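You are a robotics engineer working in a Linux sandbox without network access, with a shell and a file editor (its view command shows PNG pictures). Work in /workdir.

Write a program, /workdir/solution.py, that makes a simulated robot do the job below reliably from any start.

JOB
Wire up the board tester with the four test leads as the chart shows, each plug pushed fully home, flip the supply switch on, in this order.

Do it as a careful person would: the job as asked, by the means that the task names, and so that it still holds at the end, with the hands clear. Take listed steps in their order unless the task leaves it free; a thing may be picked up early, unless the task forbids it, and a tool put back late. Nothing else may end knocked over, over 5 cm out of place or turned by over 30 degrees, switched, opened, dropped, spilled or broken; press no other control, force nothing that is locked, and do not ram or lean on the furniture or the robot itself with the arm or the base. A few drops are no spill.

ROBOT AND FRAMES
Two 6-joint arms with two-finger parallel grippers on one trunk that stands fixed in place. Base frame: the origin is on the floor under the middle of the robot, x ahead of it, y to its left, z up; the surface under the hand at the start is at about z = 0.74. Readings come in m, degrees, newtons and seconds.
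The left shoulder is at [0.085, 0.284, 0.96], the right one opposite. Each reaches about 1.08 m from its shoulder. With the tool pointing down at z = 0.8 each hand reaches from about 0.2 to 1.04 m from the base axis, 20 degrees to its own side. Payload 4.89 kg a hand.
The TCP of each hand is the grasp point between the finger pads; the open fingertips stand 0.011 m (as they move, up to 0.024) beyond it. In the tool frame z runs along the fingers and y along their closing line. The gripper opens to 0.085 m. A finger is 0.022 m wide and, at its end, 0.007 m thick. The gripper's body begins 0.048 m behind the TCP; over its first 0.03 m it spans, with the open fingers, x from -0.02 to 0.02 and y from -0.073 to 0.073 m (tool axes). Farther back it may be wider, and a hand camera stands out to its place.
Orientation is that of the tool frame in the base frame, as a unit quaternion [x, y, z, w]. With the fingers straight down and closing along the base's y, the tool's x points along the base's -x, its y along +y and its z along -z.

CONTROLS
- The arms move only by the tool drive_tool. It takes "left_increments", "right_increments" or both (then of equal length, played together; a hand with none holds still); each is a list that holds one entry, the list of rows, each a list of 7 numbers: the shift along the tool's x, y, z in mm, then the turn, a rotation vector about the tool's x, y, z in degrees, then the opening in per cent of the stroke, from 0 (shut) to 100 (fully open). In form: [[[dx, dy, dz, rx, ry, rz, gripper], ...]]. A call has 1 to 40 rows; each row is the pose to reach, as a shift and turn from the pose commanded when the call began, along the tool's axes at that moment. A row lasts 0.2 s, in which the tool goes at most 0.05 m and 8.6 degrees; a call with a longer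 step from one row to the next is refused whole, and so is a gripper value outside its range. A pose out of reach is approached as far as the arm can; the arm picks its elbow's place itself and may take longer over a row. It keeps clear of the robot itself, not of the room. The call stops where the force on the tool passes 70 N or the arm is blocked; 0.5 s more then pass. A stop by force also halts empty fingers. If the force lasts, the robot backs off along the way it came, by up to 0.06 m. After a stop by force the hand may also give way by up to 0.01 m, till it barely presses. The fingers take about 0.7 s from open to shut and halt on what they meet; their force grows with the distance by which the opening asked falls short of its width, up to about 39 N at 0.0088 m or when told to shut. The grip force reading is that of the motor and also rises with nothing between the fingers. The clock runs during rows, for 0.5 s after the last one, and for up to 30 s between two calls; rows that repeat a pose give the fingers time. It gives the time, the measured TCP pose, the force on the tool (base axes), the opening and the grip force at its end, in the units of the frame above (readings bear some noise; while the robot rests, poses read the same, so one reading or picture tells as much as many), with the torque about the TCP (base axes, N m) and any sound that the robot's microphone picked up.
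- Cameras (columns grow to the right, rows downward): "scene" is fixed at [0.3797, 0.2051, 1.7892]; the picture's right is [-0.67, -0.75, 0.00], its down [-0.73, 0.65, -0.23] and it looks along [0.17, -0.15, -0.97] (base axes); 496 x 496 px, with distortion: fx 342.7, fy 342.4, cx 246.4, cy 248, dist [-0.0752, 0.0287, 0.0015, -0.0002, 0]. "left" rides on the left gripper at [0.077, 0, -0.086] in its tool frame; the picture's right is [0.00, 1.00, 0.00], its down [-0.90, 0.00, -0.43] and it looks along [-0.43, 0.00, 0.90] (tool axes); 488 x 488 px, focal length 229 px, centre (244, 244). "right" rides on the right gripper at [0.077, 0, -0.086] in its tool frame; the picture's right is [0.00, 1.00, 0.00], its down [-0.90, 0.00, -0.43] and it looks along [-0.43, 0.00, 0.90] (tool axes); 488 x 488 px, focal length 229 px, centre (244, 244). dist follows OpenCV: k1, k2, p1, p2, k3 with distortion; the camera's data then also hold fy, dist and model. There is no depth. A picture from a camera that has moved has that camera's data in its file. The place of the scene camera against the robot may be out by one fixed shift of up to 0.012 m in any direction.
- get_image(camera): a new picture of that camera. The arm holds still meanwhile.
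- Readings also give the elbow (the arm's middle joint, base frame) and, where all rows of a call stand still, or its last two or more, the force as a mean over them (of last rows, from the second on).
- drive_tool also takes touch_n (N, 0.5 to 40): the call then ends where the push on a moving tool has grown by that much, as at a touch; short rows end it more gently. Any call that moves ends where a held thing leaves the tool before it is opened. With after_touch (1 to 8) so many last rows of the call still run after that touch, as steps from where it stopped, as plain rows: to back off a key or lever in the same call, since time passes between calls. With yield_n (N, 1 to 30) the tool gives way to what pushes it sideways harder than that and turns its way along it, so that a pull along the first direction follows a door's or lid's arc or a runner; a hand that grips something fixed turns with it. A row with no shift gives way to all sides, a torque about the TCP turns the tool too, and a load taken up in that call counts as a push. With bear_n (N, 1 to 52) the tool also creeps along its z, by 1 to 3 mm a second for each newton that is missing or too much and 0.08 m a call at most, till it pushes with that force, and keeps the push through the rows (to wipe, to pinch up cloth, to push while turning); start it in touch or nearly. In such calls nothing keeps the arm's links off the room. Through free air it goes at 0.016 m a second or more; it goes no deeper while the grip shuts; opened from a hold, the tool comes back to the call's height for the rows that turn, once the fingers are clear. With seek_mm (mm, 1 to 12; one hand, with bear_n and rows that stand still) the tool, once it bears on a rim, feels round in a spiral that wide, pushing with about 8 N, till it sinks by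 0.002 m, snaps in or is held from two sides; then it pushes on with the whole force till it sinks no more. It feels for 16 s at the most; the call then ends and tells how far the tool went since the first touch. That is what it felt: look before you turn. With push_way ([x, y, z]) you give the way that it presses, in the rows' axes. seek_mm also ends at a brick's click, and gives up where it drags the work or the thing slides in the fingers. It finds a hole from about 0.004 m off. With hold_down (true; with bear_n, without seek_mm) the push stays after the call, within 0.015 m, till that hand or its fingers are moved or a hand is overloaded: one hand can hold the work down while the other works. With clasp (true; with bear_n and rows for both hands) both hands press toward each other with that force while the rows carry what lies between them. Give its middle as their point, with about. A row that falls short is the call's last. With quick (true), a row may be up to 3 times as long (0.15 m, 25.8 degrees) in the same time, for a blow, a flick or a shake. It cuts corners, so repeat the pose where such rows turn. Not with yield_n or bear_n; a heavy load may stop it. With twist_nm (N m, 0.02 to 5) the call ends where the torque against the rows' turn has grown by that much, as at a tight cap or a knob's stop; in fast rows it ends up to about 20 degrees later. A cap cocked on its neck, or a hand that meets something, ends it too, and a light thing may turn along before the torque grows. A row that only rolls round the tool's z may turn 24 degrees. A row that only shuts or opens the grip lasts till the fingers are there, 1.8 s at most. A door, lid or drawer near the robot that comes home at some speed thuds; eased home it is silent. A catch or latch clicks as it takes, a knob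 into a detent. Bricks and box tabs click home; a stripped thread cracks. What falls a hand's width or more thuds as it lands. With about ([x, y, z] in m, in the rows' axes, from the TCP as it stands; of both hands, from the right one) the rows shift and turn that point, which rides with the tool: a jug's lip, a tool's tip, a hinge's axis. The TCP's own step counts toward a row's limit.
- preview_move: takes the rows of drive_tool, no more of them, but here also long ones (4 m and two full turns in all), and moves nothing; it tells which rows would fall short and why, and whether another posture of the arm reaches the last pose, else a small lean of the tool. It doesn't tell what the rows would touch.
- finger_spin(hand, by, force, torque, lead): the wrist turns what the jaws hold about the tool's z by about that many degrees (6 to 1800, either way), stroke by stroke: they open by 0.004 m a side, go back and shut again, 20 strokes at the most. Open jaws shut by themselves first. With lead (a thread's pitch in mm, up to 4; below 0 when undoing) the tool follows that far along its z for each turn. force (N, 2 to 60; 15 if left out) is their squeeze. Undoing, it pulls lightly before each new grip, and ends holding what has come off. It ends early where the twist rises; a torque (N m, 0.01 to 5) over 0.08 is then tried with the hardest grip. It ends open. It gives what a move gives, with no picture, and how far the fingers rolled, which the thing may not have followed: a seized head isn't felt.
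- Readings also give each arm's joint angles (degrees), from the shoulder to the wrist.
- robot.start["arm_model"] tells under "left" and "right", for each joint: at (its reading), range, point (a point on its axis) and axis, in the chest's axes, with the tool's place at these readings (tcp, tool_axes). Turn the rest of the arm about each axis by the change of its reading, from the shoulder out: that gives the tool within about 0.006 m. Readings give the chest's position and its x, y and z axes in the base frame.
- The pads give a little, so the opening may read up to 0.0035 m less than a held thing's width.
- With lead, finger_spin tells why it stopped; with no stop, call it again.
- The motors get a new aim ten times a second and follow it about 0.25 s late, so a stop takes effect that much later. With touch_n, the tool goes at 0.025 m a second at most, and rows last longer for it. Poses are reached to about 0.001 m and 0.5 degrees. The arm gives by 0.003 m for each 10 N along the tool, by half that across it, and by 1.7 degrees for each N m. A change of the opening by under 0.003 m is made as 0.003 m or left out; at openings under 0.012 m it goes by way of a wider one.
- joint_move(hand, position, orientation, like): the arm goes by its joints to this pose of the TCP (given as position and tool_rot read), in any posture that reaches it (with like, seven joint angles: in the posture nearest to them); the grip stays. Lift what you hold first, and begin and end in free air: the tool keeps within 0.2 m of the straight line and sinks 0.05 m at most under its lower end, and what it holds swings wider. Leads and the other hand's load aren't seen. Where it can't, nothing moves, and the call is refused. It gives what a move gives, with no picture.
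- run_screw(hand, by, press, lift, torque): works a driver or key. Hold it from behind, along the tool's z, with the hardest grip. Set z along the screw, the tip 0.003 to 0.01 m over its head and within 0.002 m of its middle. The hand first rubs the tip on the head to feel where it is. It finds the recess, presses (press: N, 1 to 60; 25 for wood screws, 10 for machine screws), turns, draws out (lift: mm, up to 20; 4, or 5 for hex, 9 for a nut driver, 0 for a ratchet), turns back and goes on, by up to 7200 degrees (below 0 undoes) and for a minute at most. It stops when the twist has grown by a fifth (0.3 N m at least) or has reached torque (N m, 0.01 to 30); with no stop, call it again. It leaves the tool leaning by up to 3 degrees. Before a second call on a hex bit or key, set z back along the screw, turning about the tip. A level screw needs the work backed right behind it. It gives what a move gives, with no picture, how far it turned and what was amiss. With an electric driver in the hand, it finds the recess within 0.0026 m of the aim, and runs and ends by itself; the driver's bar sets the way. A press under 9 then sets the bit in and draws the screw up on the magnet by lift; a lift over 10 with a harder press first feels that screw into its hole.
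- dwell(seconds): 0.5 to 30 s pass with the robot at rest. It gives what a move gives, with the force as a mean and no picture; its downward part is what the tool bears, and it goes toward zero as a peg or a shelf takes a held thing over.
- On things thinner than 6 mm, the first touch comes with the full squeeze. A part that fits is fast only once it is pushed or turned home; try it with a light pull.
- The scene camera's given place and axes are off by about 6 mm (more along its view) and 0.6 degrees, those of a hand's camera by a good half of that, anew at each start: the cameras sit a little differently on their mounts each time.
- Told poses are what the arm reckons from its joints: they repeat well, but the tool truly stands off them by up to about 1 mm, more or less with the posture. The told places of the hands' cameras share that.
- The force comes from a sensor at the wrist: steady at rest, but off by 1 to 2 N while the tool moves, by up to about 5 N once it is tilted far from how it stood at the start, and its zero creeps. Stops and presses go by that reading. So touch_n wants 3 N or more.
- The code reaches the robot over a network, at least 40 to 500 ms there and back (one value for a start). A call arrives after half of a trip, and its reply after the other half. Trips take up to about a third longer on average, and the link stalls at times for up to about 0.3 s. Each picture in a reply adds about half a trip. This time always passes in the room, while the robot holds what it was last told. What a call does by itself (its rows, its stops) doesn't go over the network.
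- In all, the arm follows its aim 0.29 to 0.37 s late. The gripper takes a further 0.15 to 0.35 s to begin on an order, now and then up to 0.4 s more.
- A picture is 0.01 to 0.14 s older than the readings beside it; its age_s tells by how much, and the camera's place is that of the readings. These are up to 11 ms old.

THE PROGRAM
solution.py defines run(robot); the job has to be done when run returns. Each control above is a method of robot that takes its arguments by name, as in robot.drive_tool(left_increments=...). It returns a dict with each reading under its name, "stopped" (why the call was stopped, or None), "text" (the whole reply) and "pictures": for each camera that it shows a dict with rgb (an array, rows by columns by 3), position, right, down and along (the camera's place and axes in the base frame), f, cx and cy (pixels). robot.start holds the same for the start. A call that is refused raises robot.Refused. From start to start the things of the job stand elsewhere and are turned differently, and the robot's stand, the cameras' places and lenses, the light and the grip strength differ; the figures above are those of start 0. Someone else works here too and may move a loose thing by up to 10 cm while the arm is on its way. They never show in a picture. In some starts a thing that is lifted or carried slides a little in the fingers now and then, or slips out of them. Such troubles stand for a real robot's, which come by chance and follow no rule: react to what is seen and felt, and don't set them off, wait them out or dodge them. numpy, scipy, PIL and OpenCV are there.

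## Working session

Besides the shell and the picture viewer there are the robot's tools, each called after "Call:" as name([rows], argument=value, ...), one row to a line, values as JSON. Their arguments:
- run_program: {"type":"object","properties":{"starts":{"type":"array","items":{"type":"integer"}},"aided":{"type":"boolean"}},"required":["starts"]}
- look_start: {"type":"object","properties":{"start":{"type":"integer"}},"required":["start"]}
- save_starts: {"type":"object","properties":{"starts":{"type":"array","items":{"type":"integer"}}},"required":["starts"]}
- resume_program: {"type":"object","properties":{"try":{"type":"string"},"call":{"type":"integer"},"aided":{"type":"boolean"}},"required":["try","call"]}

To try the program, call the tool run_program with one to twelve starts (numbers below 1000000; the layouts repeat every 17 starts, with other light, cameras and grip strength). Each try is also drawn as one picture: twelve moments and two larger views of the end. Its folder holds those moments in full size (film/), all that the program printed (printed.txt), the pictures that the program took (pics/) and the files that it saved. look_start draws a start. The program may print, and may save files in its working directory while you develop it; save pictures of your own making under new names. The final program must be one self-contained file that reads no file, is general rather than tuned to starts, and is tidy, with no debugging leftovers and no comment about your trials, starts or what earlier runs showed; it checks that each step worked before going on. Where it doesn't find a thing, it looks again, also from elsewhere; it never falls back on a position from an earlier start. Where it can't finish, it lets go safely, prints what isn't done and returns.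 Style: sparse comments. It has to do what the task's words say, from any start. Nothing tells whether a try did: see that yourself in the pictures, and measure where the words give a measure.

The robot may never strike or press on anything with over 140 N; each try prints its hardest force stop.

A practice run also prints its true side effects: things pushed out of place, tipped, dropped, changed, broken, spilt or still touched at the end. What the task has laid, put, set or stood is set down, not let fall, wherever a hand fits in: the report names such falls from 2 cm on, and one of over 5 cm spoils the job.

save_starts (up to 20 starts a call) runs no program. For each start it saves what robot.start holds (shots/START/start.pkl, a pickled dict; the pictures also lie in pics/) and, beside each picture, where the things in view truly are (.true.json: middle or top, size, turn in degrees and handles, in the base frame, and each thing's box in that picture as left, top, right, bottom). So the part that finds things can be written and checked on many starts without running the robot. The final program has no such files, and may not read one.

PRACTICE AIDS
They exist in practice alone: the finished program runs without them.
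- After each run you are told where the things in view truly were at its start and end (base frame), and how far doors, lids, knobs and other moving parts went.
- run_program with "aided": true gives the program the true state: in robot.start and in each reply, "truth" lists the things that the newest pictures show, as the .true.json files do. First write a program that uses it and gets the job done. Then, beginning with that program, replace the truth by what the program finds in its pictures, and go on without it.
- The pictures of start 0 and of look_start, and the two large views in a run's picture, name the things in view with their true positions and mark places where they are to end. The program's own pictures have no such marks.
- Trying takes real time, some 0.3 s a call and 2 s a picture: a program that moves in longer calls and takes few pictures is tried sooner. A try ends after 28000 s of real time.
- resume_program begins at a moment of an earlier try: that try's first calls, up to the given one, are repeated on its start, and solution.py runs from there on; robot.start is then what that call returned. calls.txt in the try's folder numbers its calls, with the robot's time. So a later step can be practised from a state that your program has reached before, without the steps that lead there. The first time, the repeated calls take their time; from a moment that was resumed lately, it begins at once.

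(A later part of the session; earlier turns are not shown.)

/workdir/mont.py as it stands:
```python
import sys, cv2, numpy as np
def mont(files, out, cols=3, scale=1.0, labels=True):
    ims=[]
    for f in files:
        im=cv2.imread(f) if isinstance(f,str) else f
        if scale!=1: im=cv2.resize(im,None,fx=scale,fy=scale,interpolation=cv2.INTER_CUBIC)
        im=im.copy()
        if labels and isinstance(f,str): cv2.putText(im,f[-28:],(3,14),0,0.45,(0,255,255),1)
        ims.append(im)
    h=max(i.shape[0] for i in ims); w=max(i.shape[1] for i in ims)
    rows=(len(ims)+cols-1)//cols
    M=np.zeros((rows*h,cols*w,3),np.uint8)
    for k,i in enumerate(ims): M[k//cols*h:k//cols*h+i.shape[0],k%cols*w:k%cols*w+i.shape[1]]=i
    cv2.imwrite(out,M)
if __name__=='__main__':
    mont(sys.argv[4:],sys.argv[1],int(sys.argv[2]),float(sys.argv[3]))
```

```bash
cd /workdir; cat src/p1_base.py src/p3_plugs.py
```

```text
"""Wires up the board tester with its four leads, then switches the supply on."""
import re
from collections import Counter, namedtuple

import cv2
import numpy as np
from scipy.optimize import least_squares
from scipy.spatial.transform import Rotation as Rot

MM = 0.001
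UP = np.array([0.0, 0.0, 1.0])
HANDS = ("left", "right")
TOOL_DOWN = np.diag([-1.0, 1.0, -1.0])
ROUGH_TABLE_Z = 0.74
SOCKET_HEIGHT = 0.034

# Plug frame: origin in the middle of the body, x toward the pin, z up. Sizes in m.
Shape = namedtuple("Shape", "colour length width height pin pin_width pin_height")
SHAPES = {
    "red": Shape("red", 0.034, 0.011, 0.011, 0.016, 0.004, 0.004),
    "black": Shape("black", 0.034, 0.011, 0.011, 0.016, 0.004, 0.004),
    "yellow": Shape("yellow", 0.030, 0.011, 0.011, 0.010, 0.005, 0.005),
    "usb_a": Shape("white", 0.032, 0.016, 0.009, 0.009, 0.012, 0.0045),
    "usb_c": Shape("white", 0.027, 0.0128, 0.008, 0.007, 0.0083, 0.0026),
}
SLEEVE_LENGTH = 0.008

# The chart, from left to right: socket -> (device, plug that belongs in it).
SOCKETS = {
    "supply -": ("supply", "black"),
    "supply +": ("supply", "red"),
    "tester +": ("tester", "red"),
    "tester -": ("tester", "black"),
    "tester data": ("tester", "usb_c"),
    "reader data": ("reader", "usb_a"),
    "reader 12 V": ("reader", "yellow"),
    "block 12 V": ("block", "yellow"),
}


def unit(v):
    return v / np.linalg.norm(v, axis=-1, keepdims=True)


def turn(vector_deg):
    return Rot.from_rotvec(np.asarray(vector_deg, float), degrees=True).as_matrix()


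def heading(yaw, pitch=0.0, roll=0.0):
    """Axes of something whose x points along yaw and is raised by pitch (degrees)."""
    return Rot.from_euler("ZYX", [yaw, -pitch, roll], degrees=True).as_matrix()


def angles(axes):
    yaw, dip, roll = Rot.from_matrix(axes).as_euler("ZYX", degrees=True)
    return yaw, -dip, roll


def wrap(degrees):
    return (degrees + 180.0) % 360.0 - 180.0


def corners(xs, ys, zs):
    return np.array([[x, y, z] for x in xs for y in ys for z in zs])


def finger_reach(opening):
    """How far the fingertips stand beyond the TCP."""
    return float(np.interp(opening, [0, 0.012, 0.03, 0.05, 0.07, 0.085],
                           [0.0244, 0.0243, 0.0235, 0.021, 0.0163, 0.011]))


def gripper_parts(opening):
    """The gripper as convex parts in the tool frame."""
    half, tip = opening / 2, finger_reach(opening)
    parts = [corners((-0.034, 0.034), (-0.04, 0.04), (-0.075, -0.066)),
             corners((-0.02, 0.02), (-0.02, 0.02), (-0.075, -0.054))]
    for side in (-1, 1):
        pad = corners((-0.011, 0.011), (side * half, side * (half + 0.008)), (tip - 0.038, tip))
        back = corners((-0.0075, 0.0075), (side * half, side * (half + 0.014)), (tip - 0.04, tip - 0.012))
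        knuckle = corners((-0.0135, 0.0135), (side * (half + 0.003), side * (half + 0.029)), (tip - 0.056, tip - 0.039))
        root = corners((-0.02, 0.02), (side * 0.008, side * 0.06), (-0.072, -0.068))
        parts += [pad, back, np.vstack([knuckle, root])]
    return parts


def peak_offset(before, at, after):
    bend = before - 2 * at + after
    return float(np.clip(0.5 * (before - after) / bend, -1, 1)) if bend < 0 else 0.0


class View:
    """A hand camera's picture with its pose; mount corrects the told pose (mm, degrees)."""

    def __init__(self, picture, hand, tcp, tool, opening, mount):
        self.rgb = np.asarray(picture["rgb"], np.float32)
        self.hand, self.tcp, self.tool, self.opening = hand, tcp, tool, opening
        self.told_position = np.array(picture["position"], float)
        axes = np.array([picture[k] for k in ("right", "down", "along")], float).T
        self.told_axes = Rot.from_matrix(axes).as_matrix()
        self.focal = np.array([picture["f"], picture.get("fy", picture["f"])], float)
        self.centre = np.array([picture["cx"], picture["cy"]], float) - 0.5
        self.dist = np.array(picture.get("dist", np.zeros(5)), float)
        self.set_mount(mount)
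        self.logs = np.log(self.rgb + 12.0)
        self.logs -= self.table_colour()

    def set_mount(self, mount):
        self.position = self.told_position + self.told_axes @ mount[:3] * MM
        self.axes = self.told_axes @ turn(mount[3:])

    def table_colour(self):
        """The commonest colour of the picture's upper part, which shows the table."""
        logs = self.logs[:self.logs.shape[0] * 2 // 5:3, ::3].reshape(-1, 3)
        mode = np.median(logs, axis=0)
        for width in (0.15, 0.08, 0.08):
            tint = logs - mode
            tint -= 0.8 * tint.mean(axis=1, keepdims=True)
            weight = np.exp(-(tint ** 2).sum(axis=1) / (2 * width ** 2)) + 1e-9
            mode = weight @ logs / weight.sum()
        return mode.astype(np.float32)

    def project(self, points):
        local = (np.asarray(points) - self.position) @ self.axes
        flat = local[..., :2] / np.maximum(local[..., 2:], 1e-3)
        if self.dist.any():
            k1, k2, p1, p2, k3 = self.dist
            x, y = np.moveaxis(np.clip(flat, -1.8, 1.8), -1, 0)
            r2 = x * x + y * y
            gain = 1 + r2 * (k1 + r2 * (k2 + r2 * k3))
            flat = np.stack([x * gain + 2 * p1 * x * y + p2 * (r2 + 2 * x * x),
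                             y * gain + 2 * p2 * x * y + p1 * (r2 + 2 * y * y)], -1)
        return flat * self.focal + self.centre

    def pixel_size(self, point):
        return float((np.asarray(point) - self.position) @ self.axes[:, 2]) / self.focal[0]

    @staticmethod
    def read(image, pixels, outside=0.0):
        """Samples an image on a two-dimensional array of pixel places."""
        pixels = np.clip(pixels, -1000, 3000).astype(np.float32)
        return cv2.remap(image, pixels[..., 0], pixels[..., 1], cv2.INTER_LINEAR,
                         borderMode=cv2.BORDER_CONSTANT, borderValue=(outside,) * 3)

    def clear(self, margin=4):
        """1 where the hand's own gripper does not hide the room."""
        mask = np.ones(self.rgb.shape[:2], np.uint8)
        for part in gripper_parts(self.opening):
            pixels = np.clip(self.project(self.tcp + part @ self.tool.T), -3000, 3000)
            cv2.fillConvexPoly(mask, cv2.convexHull(np.round(pixels).astype(np.int32)), 0)
        if margin:
            mask = cv2.erode(mask, np.ones((2 * margin + 1,) * 2, np.uint8))
        return mask.astype(np.float32)


def plane_grid(origin, across, down, columns, rows, step):
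    s = (np.arange(columns) - (columns - 1) / 2) * step
    t = (np.arange(rows) - (rows - 1) / 2) * step
    return origin + s[None, :, None] * across + t[:, None, None] * down


def tints(logs):
    """Brightness, red against green and blue against green, all relative to the table."""
    red, green, blue = np.moveaxis(logs, -1, 0)
    return np.stack([(red + green + blue) / 3, red - green, blue - green], -1)


# ---------------------------------------------------------------- plugs

Plug = namedtuple("Plug", "kind centre axes quality")
EDGE_RADIUS = 0.0011
HIDDEN_BY = {"body": ("pin", "sleeve", "cord"), "top": ("sleeve",), "pin": ("body",), "sleeve": ("body",)}
TRACED = {"red": ("body", "sleeve", "pin"), "black": ("body", "sleeve", "pin"), "yellow": ("body", "sleeve"),
          "white": ("top", "sleeve")}


def ramp(value, low, high):
    return np.clip((value - low) / (high - low), 0, 1).astype(np.float32)


def disc(size):
    return cv2.getStructuringElement(cv2.MORPH_ELLIPSE, (size, size))


class Row:
    """The line of the devices' faces, and the table's height."""

    def __init__(self, places):
        self.yaw = row_yaw(places.values())
        self.inward, self.left, _ = heading(self.yaw).T
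        self.middle = np.mean(list(places.values()), axis=0)
        self.table = self.middle[2] - SOCKET_HEIGHT

    def gap(self, points):
        """Distance in front of the faces."""
        return (self.middle - points) @ self.inward

    def side(self, points):
        return (points - self.middle) @ self.left

    def point(self, gap, side, height):
        return self.middle - gap * self.inward + side * self.left + (height - SOCKET_HEIGHT) * UP


def plug_parts(shape):
    """Convex parts of a plug, each as points in its frame and a radius round them."""
    x, y, z = (size / 2 - EDGE_RADIUS for size in (shape.length, shape.width, shape.height))
    rear, front = -shape.length / 2, shape.length / 2
    radius = shape.pin_height / 2 if shape.colour != "white" else 0.0005
    pin_y, pin_z = shape.pin_width / 2 - radius, shape.pin_height / 2 - radius
    return {
        "body": (corners((-x, x), (-y, y), (-z, z)), EDGE_RADIUS),
        "top": (corners((-x, x), (-y, y), (z,)), EDGE_RADIUS),
        "pin": (corners((front, front + shape.pin - radius), (-pin_y, pin_y), (-pin_z, pin_z)), radius),
        "sleeve": (np.vstack([[rear - SLEEVE_LENGTH + 0.002, 0, 0], corners((rear,), (-MM, MM), (0.0,))]), 0.0027),
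        "cord": (corners((rear - SLEEVE_LENGTH - 0.012, rear - SLEEVE_LENGTH), (0.0,), (0.0,)), 0.0022),
    }


def outline(view, plug, names, margin=0.0):
    """1 on the pixels that these parts of a plug cover."""
    mask = np.zeros(view.rgb.shape[:2], np.uint8)
    parts = plug_parts(SHAPES[plug.kind])
    for name in names:
        points, radius = parts[name]
        points = plug.centre + points @ plug.axes.T
        size = view.pixel_size(points.mean(axis=0))
        if size > 1e-4:
            hull = cv2.convexHull(np.round(np.clip(view.project(points), -900, 1400) * 8).astype(np.int32))
            cv2.fillConvexPoly(mask, hull, 1, shift=3)
            cv2.polylines(mask, [hull], True, 1, max(1, round(2 * (radius / size + margin))), shift=3)
    return mask.astype(np.float32)


class Sight:
    """A view sorted into the leads' colours; usable marks where the table is the background."""

    def __init__(self, view, row, seated=()):
        self.view = view
        floor = np.array([row.point(g, s, 0) for g in np.linspace(0.001, 0.5, 60) for s in np.linspace(-0.9, 0.9, 90)])
        floor = floor[(floor - view.position) @ view.axes[:, 2] > 0.02]
        table = np.zeros(view.rgb.shape[:2], np.uint8)
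        if len(floor):
            cv2.fillConvexPoly(table, cv2.convexHull(np.round(view.project(floor)).astype(np.int32)), 1)
        self.table = table.astype(np.float32)
        self.open = view.clear(2) * self.table
        self.usable = self.open.copy()
        for plug in seated:
            self.usable *= 1 - outline(view, plug, ("body", "sleeve"), 2.5)
        colours = tints(cv2.GaussianBlur(view.logs, (0, 0), 0.5))
        weight = np.exp(-(colours[..., 1] ** 2 + colours[..., 2] ** 2) / 0.005) * self.open
        small = cv2.resize(np.dstack([colours * weight[..., None], weight]).astype(np.float32), None,
                           fx=0.25, fy=0.25, interpolation=cv2.INTER_AREA)
        small = cv2.GaussianBlur(small, (0, 0), 5)
        local = cv2.resize(small[..., :3] / (small[..., 3:] + 0.002), weight.shape[::-1])
        light, red, blue = np.moveaxis(colours - local, -1, 0)
        warm = red - blue
        self.light = light
        streak = np.minimum(cv2.morphologyEx(light, cv2.MORPH_CLOSE, np.ones((7, 7), np.uint8)), 0) - light
        self.stuff = ramp(warm + 0.25 * np.maximum(-light - 0.5, 0) + 0.4 * np.maximum(light - 0.15, 0)
                          + 0.4 * np.maximum(streak - 0.15, 0), 0.08, 0.18)
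        plain = self.stuff * ramp(cv2.dilate(warm, disc(3)), 0.62, 0.42)
        self.maps = {
            "red": ramp(red + 0.55 * blue, 0.25, 0.55),
            "yellow": ramp(-blue - 1.5 * red, 0.05, 0.3),
            "white": plain * ramp(light, -0.3, -0.1),
            "black": plain * ramp(light, -0.05, -0.25),
        }
        solid = {colour: cv2.morphologyEx(own, cv2.MORPH_OPEN, disc(3)) for colour, own in self.maps.items()}
        self.others = {colour: cv2.dilate(np.max([solid[other] for other in solid if other != colour], axis=0), disc(3))
                       * (1 - solid[colour]) for colour in solid}


def edge_samples(view, plug, names):
    """Points on a plug's silhouette: place in its frame, radius, outward normal, part."""
    parts = plug_parts(SHAPES[plug.kind])
    samples = []
    for name in names:
        points, radius = parts[name]
        points = np.unique(points.round(6), axis=0)
        pixels = view.project(plug.centre + points @ plug.axes.T)
        order = cv2.convexHull(pixels.astype(np.float32), returnPoints=False).ravel()
        middle, found = pixels.mean(axis=0), []
        for i, j in zip(order, np.roll(order, -1)):
            span = pixels[j] - pixels[i]
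            length = np.linalg.norm(span)
            if length < 2:
                continue
            normal = np.array([span[1], -span[0]]) / length
            if len(order) > 2 and normal @ (pixels[i] - middle) < 0:
                normal = -normal
            count = max(1, int(length / 2), min(int(length), 8))
            found += [(points[i] + (points[j] - points[i]) * (k + 0.5) / count, normal) for k in range(count)]
        if name == "pin" and len(points) == 2:
            ahead = unit(pixels[1] - pixels[0])
            found += [(points[1], turn([0, 0, a])[:2, :2] @ ahead) for a in (-25, 0, 25)]
        if not found:
            continue
        local, normals = (np.array(x) for x in zip(*found))
        from_behind = (plug.centre - view.position) @ plug.axes[:, 0] > 0
        others = outline(view, plug, [other for other in HIDDEN_BY[name] if not (other == "pin" and from_behind)], 0.5)
        at = view.project(plug.centre + local @ plug.axes.T) + normals * radius / view.pixel_size(plug.centre)
        free = view.read(others, np.stack([at, at + 2 * normals], 1)).max(axis=1) < 0.3
        samples += [(p, radius, n, name) for p, n in zip(local[free], normals[free])]
    return samples


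def find_edges(sight, plug, names, search, usable):
    """Looks for the silhouette near where the plug would show. Returns matches and the count expected."""
    view, colour = sight.view, SHAPES[plug.kind].colour
    samples = edge_samples(view, plug, names)
    if not samples:
        return None, 0
    local, radius, normals, part = (np.array(x) for x in zip(*samples))
    at = view.project(plug.centre + local @ plug.axes.T) + normals * (radius / view.pixel_size(plug.centre))[:, None]
    offsets = np.arange(-search - 3, search + 3.01, 0.5)
    lines = at[:, None] + offsets[None, :, None] * normals[:, None]
    middle = len(offsets) // 2
    tried = view.read(usable, lines)[:, middle - 2:middle + 6].min(axis=1) > 0.9
    covered = view.read(sight.others[colour], lines)[:, middle - 3:middle].min(axis=1) > 0.7
    own = view.read(sight.maps[colour], lines)
    own = np.where((part == "pin")[:, None], view.read(sight.stuff, lines), own)
    if "top" in part:
        light = view.read(sight.light, lines)
        brightest = np.maximum(np.percentile(light * own, 85, axis=1, keepdims=True), 0.1)
        own = np.where((part == "top")[:, None], own * ramp(light - brightest, -0.35, -0.1), own)
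    total = np.cumsum(own, axis=1)
    drop = ((total[:, 5:-7] - total[:, 1:-11]) - (total[:, 10:-2] - total[:, 6:-6])) / 4
    best = np.argmax(drop - 0.3 * (offsets[6:-6] / (search + 1)) ** 2, axis=1)
    good = tried & (drop[np.arange(len(best)), best] > 0.45) & (~covered | (part == "pin"))
    expected = (tried * np.where(covered & ~good, 0.3, 1)).sum()
    edge = at + offsets[6:-6][best][:, None] * normals
    fine = np.arange(-2.5, 2.51, 0.25)
    for _ in range(2):
        profile = view.read(view.rgb, edge[:, None] + fine[None, :, None] * normals[:, None])
        inside, outside = profile[:, :4].mean(axis=1), profile[:, -4:].mean(axis=1)
        contrast = inside - outside
        share = np.einsum("nkc,nc->nk", profile - outside[:, None], contrast) / ((contrast ** 2).sum(axis=1)[:, None] + 1)
        edge += normals * np.clip(0.25 * (np.clip(share, 0, 1).sum(axis=1) - len(fine) / 2), -0.8, 0.8)[:, None]
    return (view, local[good], radius[good], normals[good], edge[good]), expected


def fit_plug(sights, guess, spread, searches=(6, 3, 2), prior=None, masks=None):
    """Fits a plug's pose to its silhouettes; spread is the doubt about prior (mm, degrees)."""
    prior = prior or guess
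    names = TRACED[SHAPES[guess.kind].colour]
    masks = masks or [sight.usable for sight in sights]
    x = np.concatenate([prior.axes.T @ (guess.centre - prior.centre) / MM,
                        Rot.from_matrix(prior.axes.T @ guess.axes).as_rotvec(degrees=True), [0.0]])
    spread = np.append(spread, 0.25)

    def posed(x, quality=0.0):
        return Plug(guess.kind, prior.centre + prior.axes @ x[:3] * MM, prior.axes @ turn(x[3:6]), quality)

    def misses(x):
        plug = posed(x)
        return np.concatenate([
            ((view.project(plug.centre + local @ plug.axes.T) - edge) * normals).sum(axis=1)
            + radius / view.pixel_size(plug.centre) + x[6] for view, local, radius, normals, edge in matches])

    for search in searches:
        results = [find_edges(sight, posed(x), names, search, mask) for sight, mask in zip(sights, masks)]
        matches = [match for match, _ in results if match is not None and len(match[1])]
        tried = sum(count for _, count in results)
        if sum(len(match[1]) for match in matches) < 8:
            return posed(x)
        for _ in range(4):
            miss = misses(x)
            slopes = np.stack([(misses(x + 0.05 * e) - miss) / 0.05 for e in np.eye(7)], 1)
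            weight = 1 / (1 + (miss / (0.25 * search + 0.2)) ** 2) / 0.8 ** 2
            normal = slopes.T @ (slopes * weight[:, None]) + np.diag(1 / spread ** 2)
            x = x - np.linalg.solve(normal, slopes.T @ (weight * miss) + x / spread ** 2)
    return posed(x, float((np.abs(misses(x)) < 1.0).sum() / max(tried, 15)))


LYING = np.array([10, 10, 0.4, 1.5, 1.0, 15])
STICKING = np.array([4, 1.5, 0.4, 1.0, 2.0, 2.0])


def spot_plugs(sight, row, kind):
    """Finds loose plugs of one kind on the table, also under other leads' cords."""
    shape, view = SHAPES[kind], sight.view
    origin = row.point(0.19, row.side(view.position), 0)
    grid = plane_grid(origin, row.inward, row.left, 420, 700, MM)
    own = sight.maps[shape.colour] * sight.usable
    maybe = np.minimum(own + 0.7 * sight.others[shape.colour], 1)
    levels = [view.project(grid + z * UP) for z in (0.002, shape.height / 2, shape.height - 0.001)]
    foot, room = (np.minimum(view.read(image, levels[0]), view.read(image, levels[2])) for image in (own, maybe))
    middle = view.read(own, levels[1])
    cord = cv2.dilate(view.read(maybe, levels[1]), np.ones((3, 3), np.uint8))
    likely = (cv2.blur(room, (7, 7)) > 0.55) & (cv2.blur(middle, (11, 11)) > 0.2)
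    rows, columns = np.nonzero(likely[40:-40:2, 12:-12:2])
    places = np.stack([columns * 2 + 12, rows * 2 + 40], 1)[:20000]
    if not len(places):
        return []
    x, y, pin = shape.length / 2 / MM, shape.width / 2 / MM, shape.pin / MM
    tests = [
        (room, 1.0, corners(np.linspace(2 - x, x - 2, 7), (1.7 - y, 0, y - 1.7), (0,))),
        (foot, -0.45, corners(np.linspace(-x, x, 6), (-y - 2.5, y + 2.5), (0,))),
        (foot, -0.25, np.vstack([corners((-x - 3, -x - 8), (-5.5, 5.5), (0,)), corners((x + 2.5,), (-y, y), (0,))])),
        (cord, 0.4, corners(-x - np.array([4, 8, 12, 16, 20]), (0,), (0,))),
        (middle, -0.25, corners(x + pin + np.array([3, 6, 9]), (-2, 0, 2), (0,))),
    ]
    if shape.colour != "white":
        tests.append((middle, -0.25, corners(x + np.array([4, 6, 8]), (0,), (0,))))
    yaws = np.arange(-180, 180, 10)
    scores = np.zeros((len(yaws), len(places)))
    for score, yaw in zip(scores, yaws):
        for image, gain, points in tests:
            score += gain * View.read(image, places[:, None] + (points @ heading(yaw).T)[None, :, :2]).mean(axis=1)
    found = []
    for _ in range(7):
        i, j = np.unravel_index(np.argmax(scores), scores.shape)
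        if scores[i, j] < 0.7:
            break
        centre = grid[places[j, 1], places[j, 0]] + shape.height / 2 * UP
        plug = fit_plug([sight], Plug(kind, centre, heading(row.yaw + yaws[i]), 0.0), LYING, (5, 3, 2))
        lead_out = plug.centre + np.outer(-shape.length / 2 - np.arange(4, 20) * MM, plug.axes[:, 0])
        pixels = view.project(np.stack([lead_out, lead_out - 0.002 * UP]))
        trailing = view.read(cv2.dilate(np.maximum(maybe, 1 - sight.usable), disc(3)), pixels, 1.0)
        quality = plug.quality * min(scores[i, j] / 1.15, 1) * (0.6 + 0.4 * trailing.max(axis=0).mean())
        if quality > 0.45:
            found.append(plug._replace(quality=float(quality)))
        near = (places - places[j]) @ heading(yaws[i])[:2, :2]
        alike = np.abs(wrap(yaws - yaws[i])) <= 90
        scores[np.ix_(alike, (np.abs(near[:, 0]) < x + 8) & (np.abs(near[:, 1]) < y + 3))] = 0
    return found


def loose_plugs(sight, row, kinds):
    """The plugs of these kinds in one picture, the likeliest first."""
    kept = []
    for plug in sorted((p for kind in kinds for p in spot_plugs(sight, row, kind)), key=lambda p: -p.quality):
        offsets = [np.abs(other.axes.T @ (plug.centre - other.centre)) for other in kept]
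        if not any(offset[0] < 0.033 and offset[1] < 0.009 for offset in offsets):
            kept.append(plug)
    return kept
```

```bash
cd /workdir; cat src/p4_arms.py src/p5_grips.py src/z_dev.py; cat dev.py
```

```text
# ---------------------------------------------------------------- arms

OPEN = 0.085
CAMERA_AT = np.array([0.077, 0.0, -0.086])
GIVE_PER_NEWTON = 0.33 * MM
WRIST_BEHIND_TCP, WRIST_REACH = 0.242, 0.875


class Trouble(Exception):
    """The job cannot go on."""


class Pose(namedtuple("Pose", "at axes")):
    def moved(self, shift):
        return Pose(self.at + shift, self.axes)


def tool_axes(yaw, lean=0.0):
    """Fingers down and closing across yaw; lean tips them forward, away from the camera."""
    return heading(yaw, lean) @ TOOL_DOWN


def camera_pose(place, yaw, lean):
    axes = tool_axes(yaw, lean)
    return Pose(place - axes @ CAMERA_AT, axes)


def nearest_on(poses, at):
    """The pose on a path that lies nearest to a point."""
    options = []
    for start, end in zip(poses, poses[1:]):
        span = end.at - start.at
        options.append(Pose(start.at + span * np.clip((at - start.at) @ span / (span @ span + 1e-12), 0, 1), end.axes))
    return min(options, key=lambda pose: np.linalg.norm(pose.at - at))


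class Link:
    """The robot, its newest readings and the sounds heard so far."""

    def __init__(self, robot):
        self.robot, self.reading, self.heard = robot, dict(robot.start), Counter()

    @property
    def latched(self):
        """How many plugs have snapped home and not popped out again."""
        return self.heard["snap"] - self.heard["pop"]

    def call(self, control, **arguments):
        reply = getattr(self.robot, control)(**arguments)
        self.reading.update(reply)
        for line in re.findall(r"^heard.*", reply["text"], re.MULTILINE):
            self.heard.update(re.findall(r"[a-z]+", line))
            log('   ', line)  #DEV
        return reply

    def play(self, plans, **options):
        rows = {arm.hand + "_increments": [[arm.row(pose) for pose in poses]] for arm, poses in plans.items()}
        stopped = self.call("drive_tool", **rows, **options)["stopped"]
        for arm, poses in plans.items():
            if not stopped:
                arm.aim = poses[-1]
            elif "on the row's line" in stopped:
                arm.aim = nearest_on([arm.aim] + poses, arm.pose.at)
            else:
                arm.aim = arm.pose
        if stopped and 'touch_n' not in options and 'bear_n' not in options: log('    STOP', stopped[:200])  #DEV
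        return stopped

    def drive(self, plans, **options):
        """Plays lists of poses on one or both arms. Returns why it stopped early, if it did."""
        count = max(map(len, plans.values()))
        for first in range(0, count, 40):
            stopped = self.play({arm: [poses[min(i, len(poses) - 1)] for i in range(first, min(first + 40, count))]
                                 for arm, poses in plans.items()}, **options)
            if stopped:
                return stopped
        if any(arm.short() for arm in plans):
            self.play({arm: [arm.aim] * 3 for arm in plans})
            for arm in plans:
                if arm.short():
                    log('    off aim', arm.hand, ((arm.pose.at - arm.aim.at) / MM).round(1), arm.force)  #DEV
                    arm.aim = arm.pose
        return None


class Arm:
    """One arm. Rows count from the commanded pose, so that is tracked as aim."""

    def __init__(self, link, hand):
        self.link, self.hand = link, hand
        self.aim, self.opening, self.mount = self.pose, OPEN, np.zeros(6)
        chest = np.array(link.reading["chest axes"]).T
        self.base = link.reading["chest position"] + chest @ link.reading["arm_model"][hand]["point"][0]
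        self.rest = Pose(np.array([0.45, np.sign(self.base[1]) * 0.42, ROUGH_TABLE_Z + 0.3]), TOOL_DOWN)

    def read(self, name):
        return np.array(self.link.reading[f"{self.hand}_{name}"], float)

    @property
    def pose(self):
        return Pose(self.read("position"), Rot.from_quat(self.read("tool_rot")).as_matrix())

    @property
    def force(self):
        return self.read("ft_force")

    @property
    def width(self):
        return float(self.read("grip_width"))

    def short(self):
        """Whether the tool stands off its aim though nothing pushes it."""
        spin = Rot.from_matrix(self.aim.axes.T @ self.pose.axes).magnitude()
        return np.linalg.norm(self.force) < 4 and (np.linalg.norm(self.pose.at - self.aim.at) > 0.002 or spin > 0.03)

    def stretch(self, pose):
        """How far the wrist would stand beyond its easy reach."""
        wrist = pose.at - WRIST_BEHIND_TCP * pose.axes[:, 2]
        return np.linalg.norm((wrist - self.base)[:2]) - WRIST_REACH

    def least_lean(self, at, yaw):
        return next((lean for lean in range(0, 24, 4) if self.stretch(Pose(at, tool_axes(yaw, lean))) < 0), 24)

    def row(self, pose):
        shift = self.aim.axes.T @ (pose.at - self.aim.at) / MM
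        spin = Rot.from_matrix(self.aim.axes.T @ pose.axes).as_rotvec(degrees=True)
        return [*map(float, shift), *map(float, spin), float(100 * self.opening / OPEN)]

    def plan(self, path, step=0.04, hold=1):
        poses, last = [], self.aim
        for pose in path:
            shift = pose.at - last.at
            spin = Rot.from_matrix(last.axes.T @ pose.axes).as_rotvec(degrees=True)
            count = int(max(np.linalg.norm(shift) / step, np.linalg.norm(spin) / 7.5)) + 1
            poses += [Pose(last.at + shift * share, last.axes @ turn(spin * share))
                      for share in np.arange(1, count + 1) / count] + [pose] * hold
            last = pose
        return poses

    def move(self, *path, step=0.04, hold=1, **options):
        return self.link.drive({self: self.plan(path, step, hold)}, **options)

    def feel(self, shift, newtons, step=0.001):
        """Creeps along shift until the push has grown by so much. True if it has."""
        return bool(self.move(self.aim.moved(shift), step=step, hold=0, touch_n=newtons))

    def grip(self, opening):
        self.opening = opening
        self.link.drive({self: [self.aim]})

    def ease(self):
        """Takes off whatever push the tool exerts."""
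        if np.linalg.norm(self.force) > 3:
            self.move(self.pose, step=0.005)

    def look(self):
        picture = self.link.call("get_image", camera=self.hand)["pictures"][self.hand]
        view = View(picture, self.hand, *self.pose, self.width, self.mount)
        dev_view(self, view)  #DEV
        return view


# ---------------------------------------------------------------- grips

DEVICE_HEIGHT = 0.074
FINGER_HALF_WIDTH, FINGER_THICKNESS = 0.011, 0.007
OVER_CORD = 0.0048
Grip = namedtuple("Grip", "cost pose opening height")


def seated_plug(row, socket, kind, out=0.0):
    """A plug in line with a socket, so far out from fully home."""
    return Plug(kind, socket - (SHAPES[kind].length / 2 + out) * row.inward, heading(row.yaw), 1.0)


def pin_tip(plug):
    shape = SHAPES[plug.kind]
    return plug.centre + (shape.length / 2 + shape.pin) * plug.axes[:, 0]


def into_tool(plug, pose):
    return plug._replace(centre=pose.axes.T @ (plug.centre - pose.at), axes=pose.axes.T @ plug.axes)


def out_of_tool(held, pose):
    return held._replace(centre=pose.at + pose.axes @ held.centre, axes=pose.axes @ held.axes)


def tool_for(held, plug):
    """The tool's pose that brings a held plug to this place."""
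    axes = plug.axes @ held.axes.T
    return Pose(plug.centre - axes @ held.centre, axes)


def squared(held):
    """The pads turn a plug until its sides lie flat on them."""
    ahead, across = unit(held.axes[:, 0] * [1, 0, 1]), np.array([0.0, 1.0, 0.0])
    return held._replace(axes=np.column_stack([ahead, across, np.cross(ahead, across)]))


def table_patch(sight, row, image, point, yaw):
    """A picture's values on the table round a point, a cell a millimetre, columns along yaw."""
    flat = heading(yaw)
    grid = plane_grid(np.append(point[:2], row.table + 0.002), flat[:, 0], flat[:, 1], 121, 81, MM)
    return (sight.view.read(image, sight.view.project(grid)) > 0.5).astype(np.uint8)


def finger_zone(offset, width, opening):
    """The cells of a table patch that the fingers land on and sweep."""
    along, beside = np.meshgrid(np.arange(-60, 61) * MM, np.abs(np.arange(-40, 41)) * MM)
    return ((np.abs(along - offset) < FINGER_HALF_WIDTH + 0.001) & (beside > width / 2)
            & (beside < opening / 2 + FINGER_THICKNESS + 0.001))


def clearance(row, seated, pose, opening):
    """How far the gripper keeps from the devices' faces and from the plugs in them."""
    share = np.linspace(0, 1, 9)[:, None, None, None]
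    points = np.vstack([(part[:, None] * share + part[None] * (1 - share)).reshape(-1, 3)
                        for part in gripper_parts(opening)]) @ pose.axes.T + pose.at
    least = row.gap(points[points[:, 2] < row.table + DEVICE_HEIGHT]).min(initial=np.inf)
    for plug in seated:
        shape = SHAPES[plug.kind]
        x, y, z = ((points - plug.centre) @ plug.axes).T
        apart = np.maximum(np.abs(y) - shape.width / 2, -x - shape.length / 2 - SLEEVE_LENGTH - 0.01)
        least = min(least, apart[z < shape.height / 2].min(initial=np.inf))
    return least


def grip_pose(point, yaw, lean, opening, lowest):
    """The tool's pose with the middle of the pads over a point and their low corner at this height."""
    axes = tool_axes(yaw, lean)
    tips = np.append(point[:2], lowest + FINGER_HALF_WIDTH * np.sin(np.radians(lean)))
    return Pose(tips - finger_reach(opening) * axes[:, 2], axes)


def roomy_pose(row, seated, point, yaw, least_lean, opening):
    """The most upright grip on the table that clears the devices, with its extra lean, or None."""
    for lean in range(least_lean, 25, 4):
        pose = grip_pose(point, yaw, lean, opening, row.table)
        if clearance(row, seated, pose, opening) > 0.003:
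            return pose, lean - least_lean
    return None, 0


def is_covered(sight, plug):
    """Whether another lead lies on a plug."""
    over = sight.others[SHAPES[plug.kind].colour] * outline(sight.view, plug, ("body",), -1.0)
    return (over > 0.5).sum() * (sight.view.pixel_size(plug.centre) / MM) ** 2 > 25


def plan_grip(sight, row, seated, plug, least_lean):
    """Picks where along a plug the fingers find room, staying above a cord beside it. None if nowhere."""
    shape, yaw = SHAPES[plug.kind], angles(plug.axes)[0]
    others = sight.stuff * sight.open * (1 - outline(sight.view, plug, ("body", "pin", "sleeve"), 1.5))
    anything = cv2.morphologyEx(table_patch(sight, row, others, plug.centre, yaw), cv2.MORPH_OPEN, disc(3))
    thick = cv2.morphologyEx(anything, cv2.MORPH_OPEN, disc(9))
    grips = []
    for offset in np.arange(shape.length / 2 - FINGER_HALF_WIDTH - 0.005, 0.001 - shape.length / 2, -0.002):
        for play in (0.005, 0.003):
            opening = shape.width + 2 * play
            zone = finger_zone(offset, shape.width, opening)
            pose, lean = roomy_pose(row, seated, plug.centre + offset * plug.axes[:, 0], yaw, least_lean, opening)
            if pose is not None and thick[zone].sum() < 8:
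                cord = anything[zone].sum()
                cost = (2.4 * ((offset + 0.004) / shape.length) ** 2 + 0.1 * (play < 0.004) + 0.02 * lean
                        + (0.8 + cord / 300 if cord > 8 else cord / 40))
                grips.append(Grip(cost, pose, opening, OVER_CORD * (cord > 8)))
    return min(grips, key=lambda grip: grip.cost, default=None)


def trace_cord(sight, row, plug):
    """Follows a plug's cord over the table. Yields points and the cord's direction away from the plug."""
    shape, view = SHAPES[plug.kind], sight.view
    own = sight.maps[shape.colour] * sight.usable
    trail = own + 0.5 * sight.others[shape.colour]
    point = plug.centre - (shape.length / 2 + SLEEVE_LENGTH) * plug.axes[:, 0]
    point[2], yaw = row.table + 0.003, angles(plug.axes)[0] + 180
    for _ in range(32):
        bends = np.arange(-24, 25, 3)
        ways = np.array([heading(yaw + bend)[:, 0] for bend in bends])
        ahead = point + ways[:, None] * np.arange(4, 13, 2)[None, :, None] * MM
        scores = cv2.blur(view.read(trail, view.project(ahead)), (1, 5)).mean(axis=1) - (bends / 100) ** 2
        best = int(np.argmax(scores))
        if scores[best] < 0.25:
            return
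        point, yaw = point + 0.004 * ways[best], yaw + bends[best]
        if view.read(own, view.project(point)[None, None]).item() > 0.5:
            yield point, yaw


def plan_tug(arm, sight, row, seated, plug):
    """Picks the first free stretch of a plug's cord. Returns the grip and the way to pull, or None."""
    options, opening = [], 0.014
    for index, (point, away) in enumerate(trace_cord(sight, row, plug)):
        yaw = row.yaw + wrap(2 * (away - row.yaw)) / 2
        pose, _ = roomy_pose(row, seated, point, yaw, arm.least_lean(point, yaw), opening)
        if pose is not None and index > 1:
            crowd = table_patch(sight, row, sight.stuff * sight.open, point, yaw)[finger_zone(0, 0.009, opening)].sum()
            options.append((Grip(0.05 * index + crowd / 20, pose, opening, 0.0), unit(0.7 * heading(away)[:, 0] - row.inward)))
    return min(options, key=lambda option: option[0].cost, default=None)


def held_edges(view, held):
    """Edge strength on a held plug's top, across and along it, a cell a quarter millimetre."""
    shape, plug = SHAPES[held.kind], out_of_tool(held, Pose(view.tcp, view.tool))
    grid = plane_grid(plug.centre + 0.4 * shape.height * plug.axes[:, 2], plug.axes[:, 1], plug.axes[:, 0],
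                      129, 321, MM / 4)
    patch = cv2.GaussianBlur(view.read(view.logs, view.project(grid)), (0, 0), 1.5)
    return [np.sqrt(np.linalg.norm(np.gradient(patch, axis=axis), axis=2)) for axis in (1, 0)]


def best_shift(image, pattern):
    """Slides a pattern along an image. Returns the offset from the middle in cells, and the match."""
    match = cv2.matchTemplate(image, pattern, cv2.TM_CCOEFF_NORMED).ravel()
    best = 1 + int(np.argmax(match[1:-1]))
    return best + peak_offset(*match[best - 1:best + 2]) - (len(match) - 1) / 2, float(match[best])


def off_centre(view, held):
    """How far to the plug's left its line of symmetry lies."""
    shape = SHAPES[held.kind]
    half, rear = round(2 * shape.width / MM) + 6, round(2 * shape.length / MM) + 24
    edges = held_edges(view, held)[0][160 - rear:160 + rear]
    shift, match = best_shift(edges[:, 64 - half - 24:65 + half + 24], edges[:, 64 - half:65 + half][:, ::-1].copy())
    log('  off centre', round(shift / 8, 2), round(match, 2))  #DEV
    return shift * MM / 8 * (match > 0.5)


def has_slid(before, after, held):
    """Whether two pictures show a held plug at different places in the fingers."""
    shape = SHAPES[held.kind]
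    half, rear = round(2 * shape.width / MM) - 6, round(2 * shape.length / MM) + 24
    old, new = (held_edges(view, held)[1][:, 64 - half:65 + half] for view in (before, after))
    shift, match = best_shift(new[120 - rear:201 + rear], old[160 - rear:161 + rear])
    log('  slid', round(shift / 4, 2), round(match, 2))  #DEV
    return abs(shift) > 6 or match < 0.25


# dev helpers
import pickle
np.set_printoptions(linewidth=200, suppress=True)
DEV = {'job': None, 'n': 0, 'views': [], 'log': [], 'truth': {}}


def log(*a):
    t = DEV['job'].link.reading['time_s'] if DEV['job'] else 0
    DEV['log'].append('%6.1f ' % t + ' '.join(map(str, a)))
    with open('log.txt', 'a') as f:
        f.write(DEV['log'][-1] + '\n')


def dev_start(job):
    DEV['job'] = job


def dev_view(arm, view):
    DEV['n'] += 1
    view.n = DEV['n']
    job = DEV['job']
    d = dict(rgb=view.rgb.astype(np.uint8), position=view.told_position, right=view.told_axes[:, 0], down=view.told_axes[:, 1], along=view.told_axes[:, 2],
             f=view.focal[0], fy=view.focal[1], cx=view.centre[0] + 0.5, cy=view.centre[1] + 0.5, dist=view.dist)
    rec = dict(picture=d, hand=view.hand, tcp=view.tcp, tool=view.tool, opening=view.opening, mount=arm.mount, sockets=job.sockets,
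               table=job.row.table if job.row else None, filled=set(job.filled), held=tuple(job.held) if job.held else None,
               truth=job.link.reading.get('truth'), t=job.link.reading['time_s'])
    pickle.dump(rec, open('view%03d.pkl' % view.n, 'wb'))


def dev_sockets(job):
    log('sockets', ' '.join(str((p * 1000).round(1).tolist()) for p in job.sockets.values()))


def dev_plug(view, plug):
    pass


def dev_grip(job, sight, plug, grip, tried):
    g = 'NOGRIP' if grip is None else 'cost %.2f in tool %s lean %d open %d %s' % (
        grip.cost, (into_tool(plug, grip.pose).centre * 1000).round(1), round(angles(grip.pose.axes @ TOOL_DOWN)[1]), round(grip.opening * 1000), 'HIGH' if grip.height else '')
    log('  view', sight.view.n, 'plug', (plug.centre * 1000).round(1), round(angles(plug.axes)[0]), 'q', round(plug.quality, 2), g, 'COVERED' * bool(is_covered(sight, plug)), 'tried', tried)


def dev_tip(job, arm, socket, tag, more=''):
    plug = out_of_tool(job.held, arm.pose)
    d = (pin_tip(plug) - socket) @ heading(job.row.yaw) / MM
    log('  %-8s' % tag, d.round(1), np.round(angles(heading(job.row.yaw).T @ plug.axes), 1), arm.force, arm.width, more)


def dev_end(job):
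    log('end', dict(job.link.heard))
    print('time', job.link.reading['time_s'], 'views', DEV['n'], 'seeks', sum(' seek ' in l for l in DEV['log']), {k: n for k in ('FAILED', 'UNSURE', 'again', 'tug', 'HIGH', 'COVERED', 'NOGRIP', 'not there', 'STOP', 'off aim', 'pop') for n in [sum(k in l for l in DEV['log'])] if n})
import glob, json, os, pickle
import numpy as np
for f in sorted(glob.glob('/workdir/src/p*.py')): exec(compile(open(f).read(), f, 'exec'))
from mont import mont
CAMR=np.array([[0,1,0],[-0.9026,0,-0.4305],[-0.4305,0,0.9026]]).T
def loadv(f,opening=0.085,mount=np.zeros(6)):
    f=f[:-4]; d=json.load(open(f+'.json')); d['rgb']=cv2.imread(f+'.png')[:,:,::-1].copy()
    A=np.array([d[k] for k in ('right','down','along')]).T; tool=Rot.from_matrix(A@CAMR.T).as_matrix()
    tcp=np.array(d['position'])-tool@[0.0767,0,-0.0856]
    v=View(d,f.split('_')[-1],tcp,tool,opening,mount); v.name=f; return v
def truth(s):
    T={}
    for c in ['scene','left','right']:
        for t in json.load(open(f'/workdir/shots/{s%17}/pics/000_{c}.true.json'))['things']: T[(t['name'],tuple(t['centre']))]=t
    return list(T.values())
OFF=dict(zip(SOCKETS,[-0.017,-0.065,-0.181,-0.229,-0.3045,-0.434,-0.510,-0.640]))
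def true_sockets(s):
    sw=[t for t in truth(s) if 'switch' in t['name']][0]['centre']
    return {k:np.array([sw[0]-0.07,sw[1]+o,0.774]) for k,o in OFF.items()}
def u8(v): return np.clip(v.rgb,0,255).astype(np.uint8)[:,:,::-1].copy()
def true_plugs(things):
    out=[]
    for t in things:
        if 'plug' not in t['name']: continue
        k=t['name'].split()[0]
        if k=='white': k='usb_a' if t['size'][2]>0.045 else 'usb_c'
        sh=SHAPES[k]; A=heading(t['yaw']+90); p=np.array(t['centre'])-A[:,0]*(sh.pin-0.008)/2
        if p[2]<0.7465: p[2]=0.74+sh.height/2
        out.append((k,p,A))
    return out
def views005(s):
    P,M=pickle.load(open('/workdir/cal005.pkl','rb'))[s]
    return [loadv(f,0.085,M[f.split('_')[-1][:-4]]) for f in sorted(glob.glob(f'/workdir/runs/005_start{s}/pics/*t.png'))[2:]]
def draw(v,plugs,im=None,z=1):
    im=cv2.resize(u8(v),None,fx=z,fy=z,interpolation=cv2.INTER_CUBIC) if im is None else im
    for p in plugs:
        for loc,r,n,name in edge_samples(v,p,('body','sleeve','pin')):
            q=(v.project(p.centre+p.axes@loc)+n*r/v.pixel_size(p.centre)+0.5)*z-0.5
            cv2.circle(im,tuple(np.round(q).astype(int).tolist()),0 if z<3 else 1,(0,255,0),-1)
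    return im
def log(*a): pass
def pview(run,n):
    r=pickle.load(open(f'/workdir/runs/{run}/view{n:03d}.pkl','rb'))
    v=View(r['picture'],r['hand'],r['tcp'],r['tool'],r['opening'],r['mount']); v.rec=r; v.name=f'{run}/{n}'
    if r['sockets']:
        v.row=Row(r['sockets']); v.row.table=r['table']
        v.seated=[seated_plug(v.row,r['sockets'][k],SOCKETS[k][1]) for k in r['filled']]
    v.held=Plug(*r['held']) if r['held'] else None
    return v
def nviews(run): return len(glob.glob(f'/workdir/runs/{run}/view*.pkl'))
def tile(ims,cols,out):
    h=max(i.shape[0] for i in ims); w=max(i.shape[1] for i in ims)
    ims=[cv2.copyMakeBorder(i if i.ndim==3 else cv2.cvtColor(i,cv2.COLOR_GRAY2BGR),0,h-i.shape[0],0,w-i.shape[1],0) for i in ims]
    ims+=[np.zeros_like(ims[0])]*(-len(ims)%cols)
    cv2.imwrite(out,np.vstack([np.hstack(ims[i:i+cols]) for i in range(0,len(ims),cols)]))
def label(im,t):
    im=np.ascontiguousarray(im); cv2.putText(im,str(t),(3,14),0,0.45,(0,0,0),3); cv2.putText(im,str(t),(3,14),0,0.45,(0,255,255),1); return im
def g8(m): return (np.clip(m,0,1)*255).astype(np.uint8)
def crop(im,p,r,z=1):
    p=np.round(p).astype(int); im=cv2.copyMakeBorder(im,300,300,300,300,0)[p[1]+300-r:p[1]+300+r,p[0]+300-r:p[0]+300+r]
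    return cv2.resize(im,None,fx=z,fy=z,interpolation=cv2.INTER_CUBIC)
```

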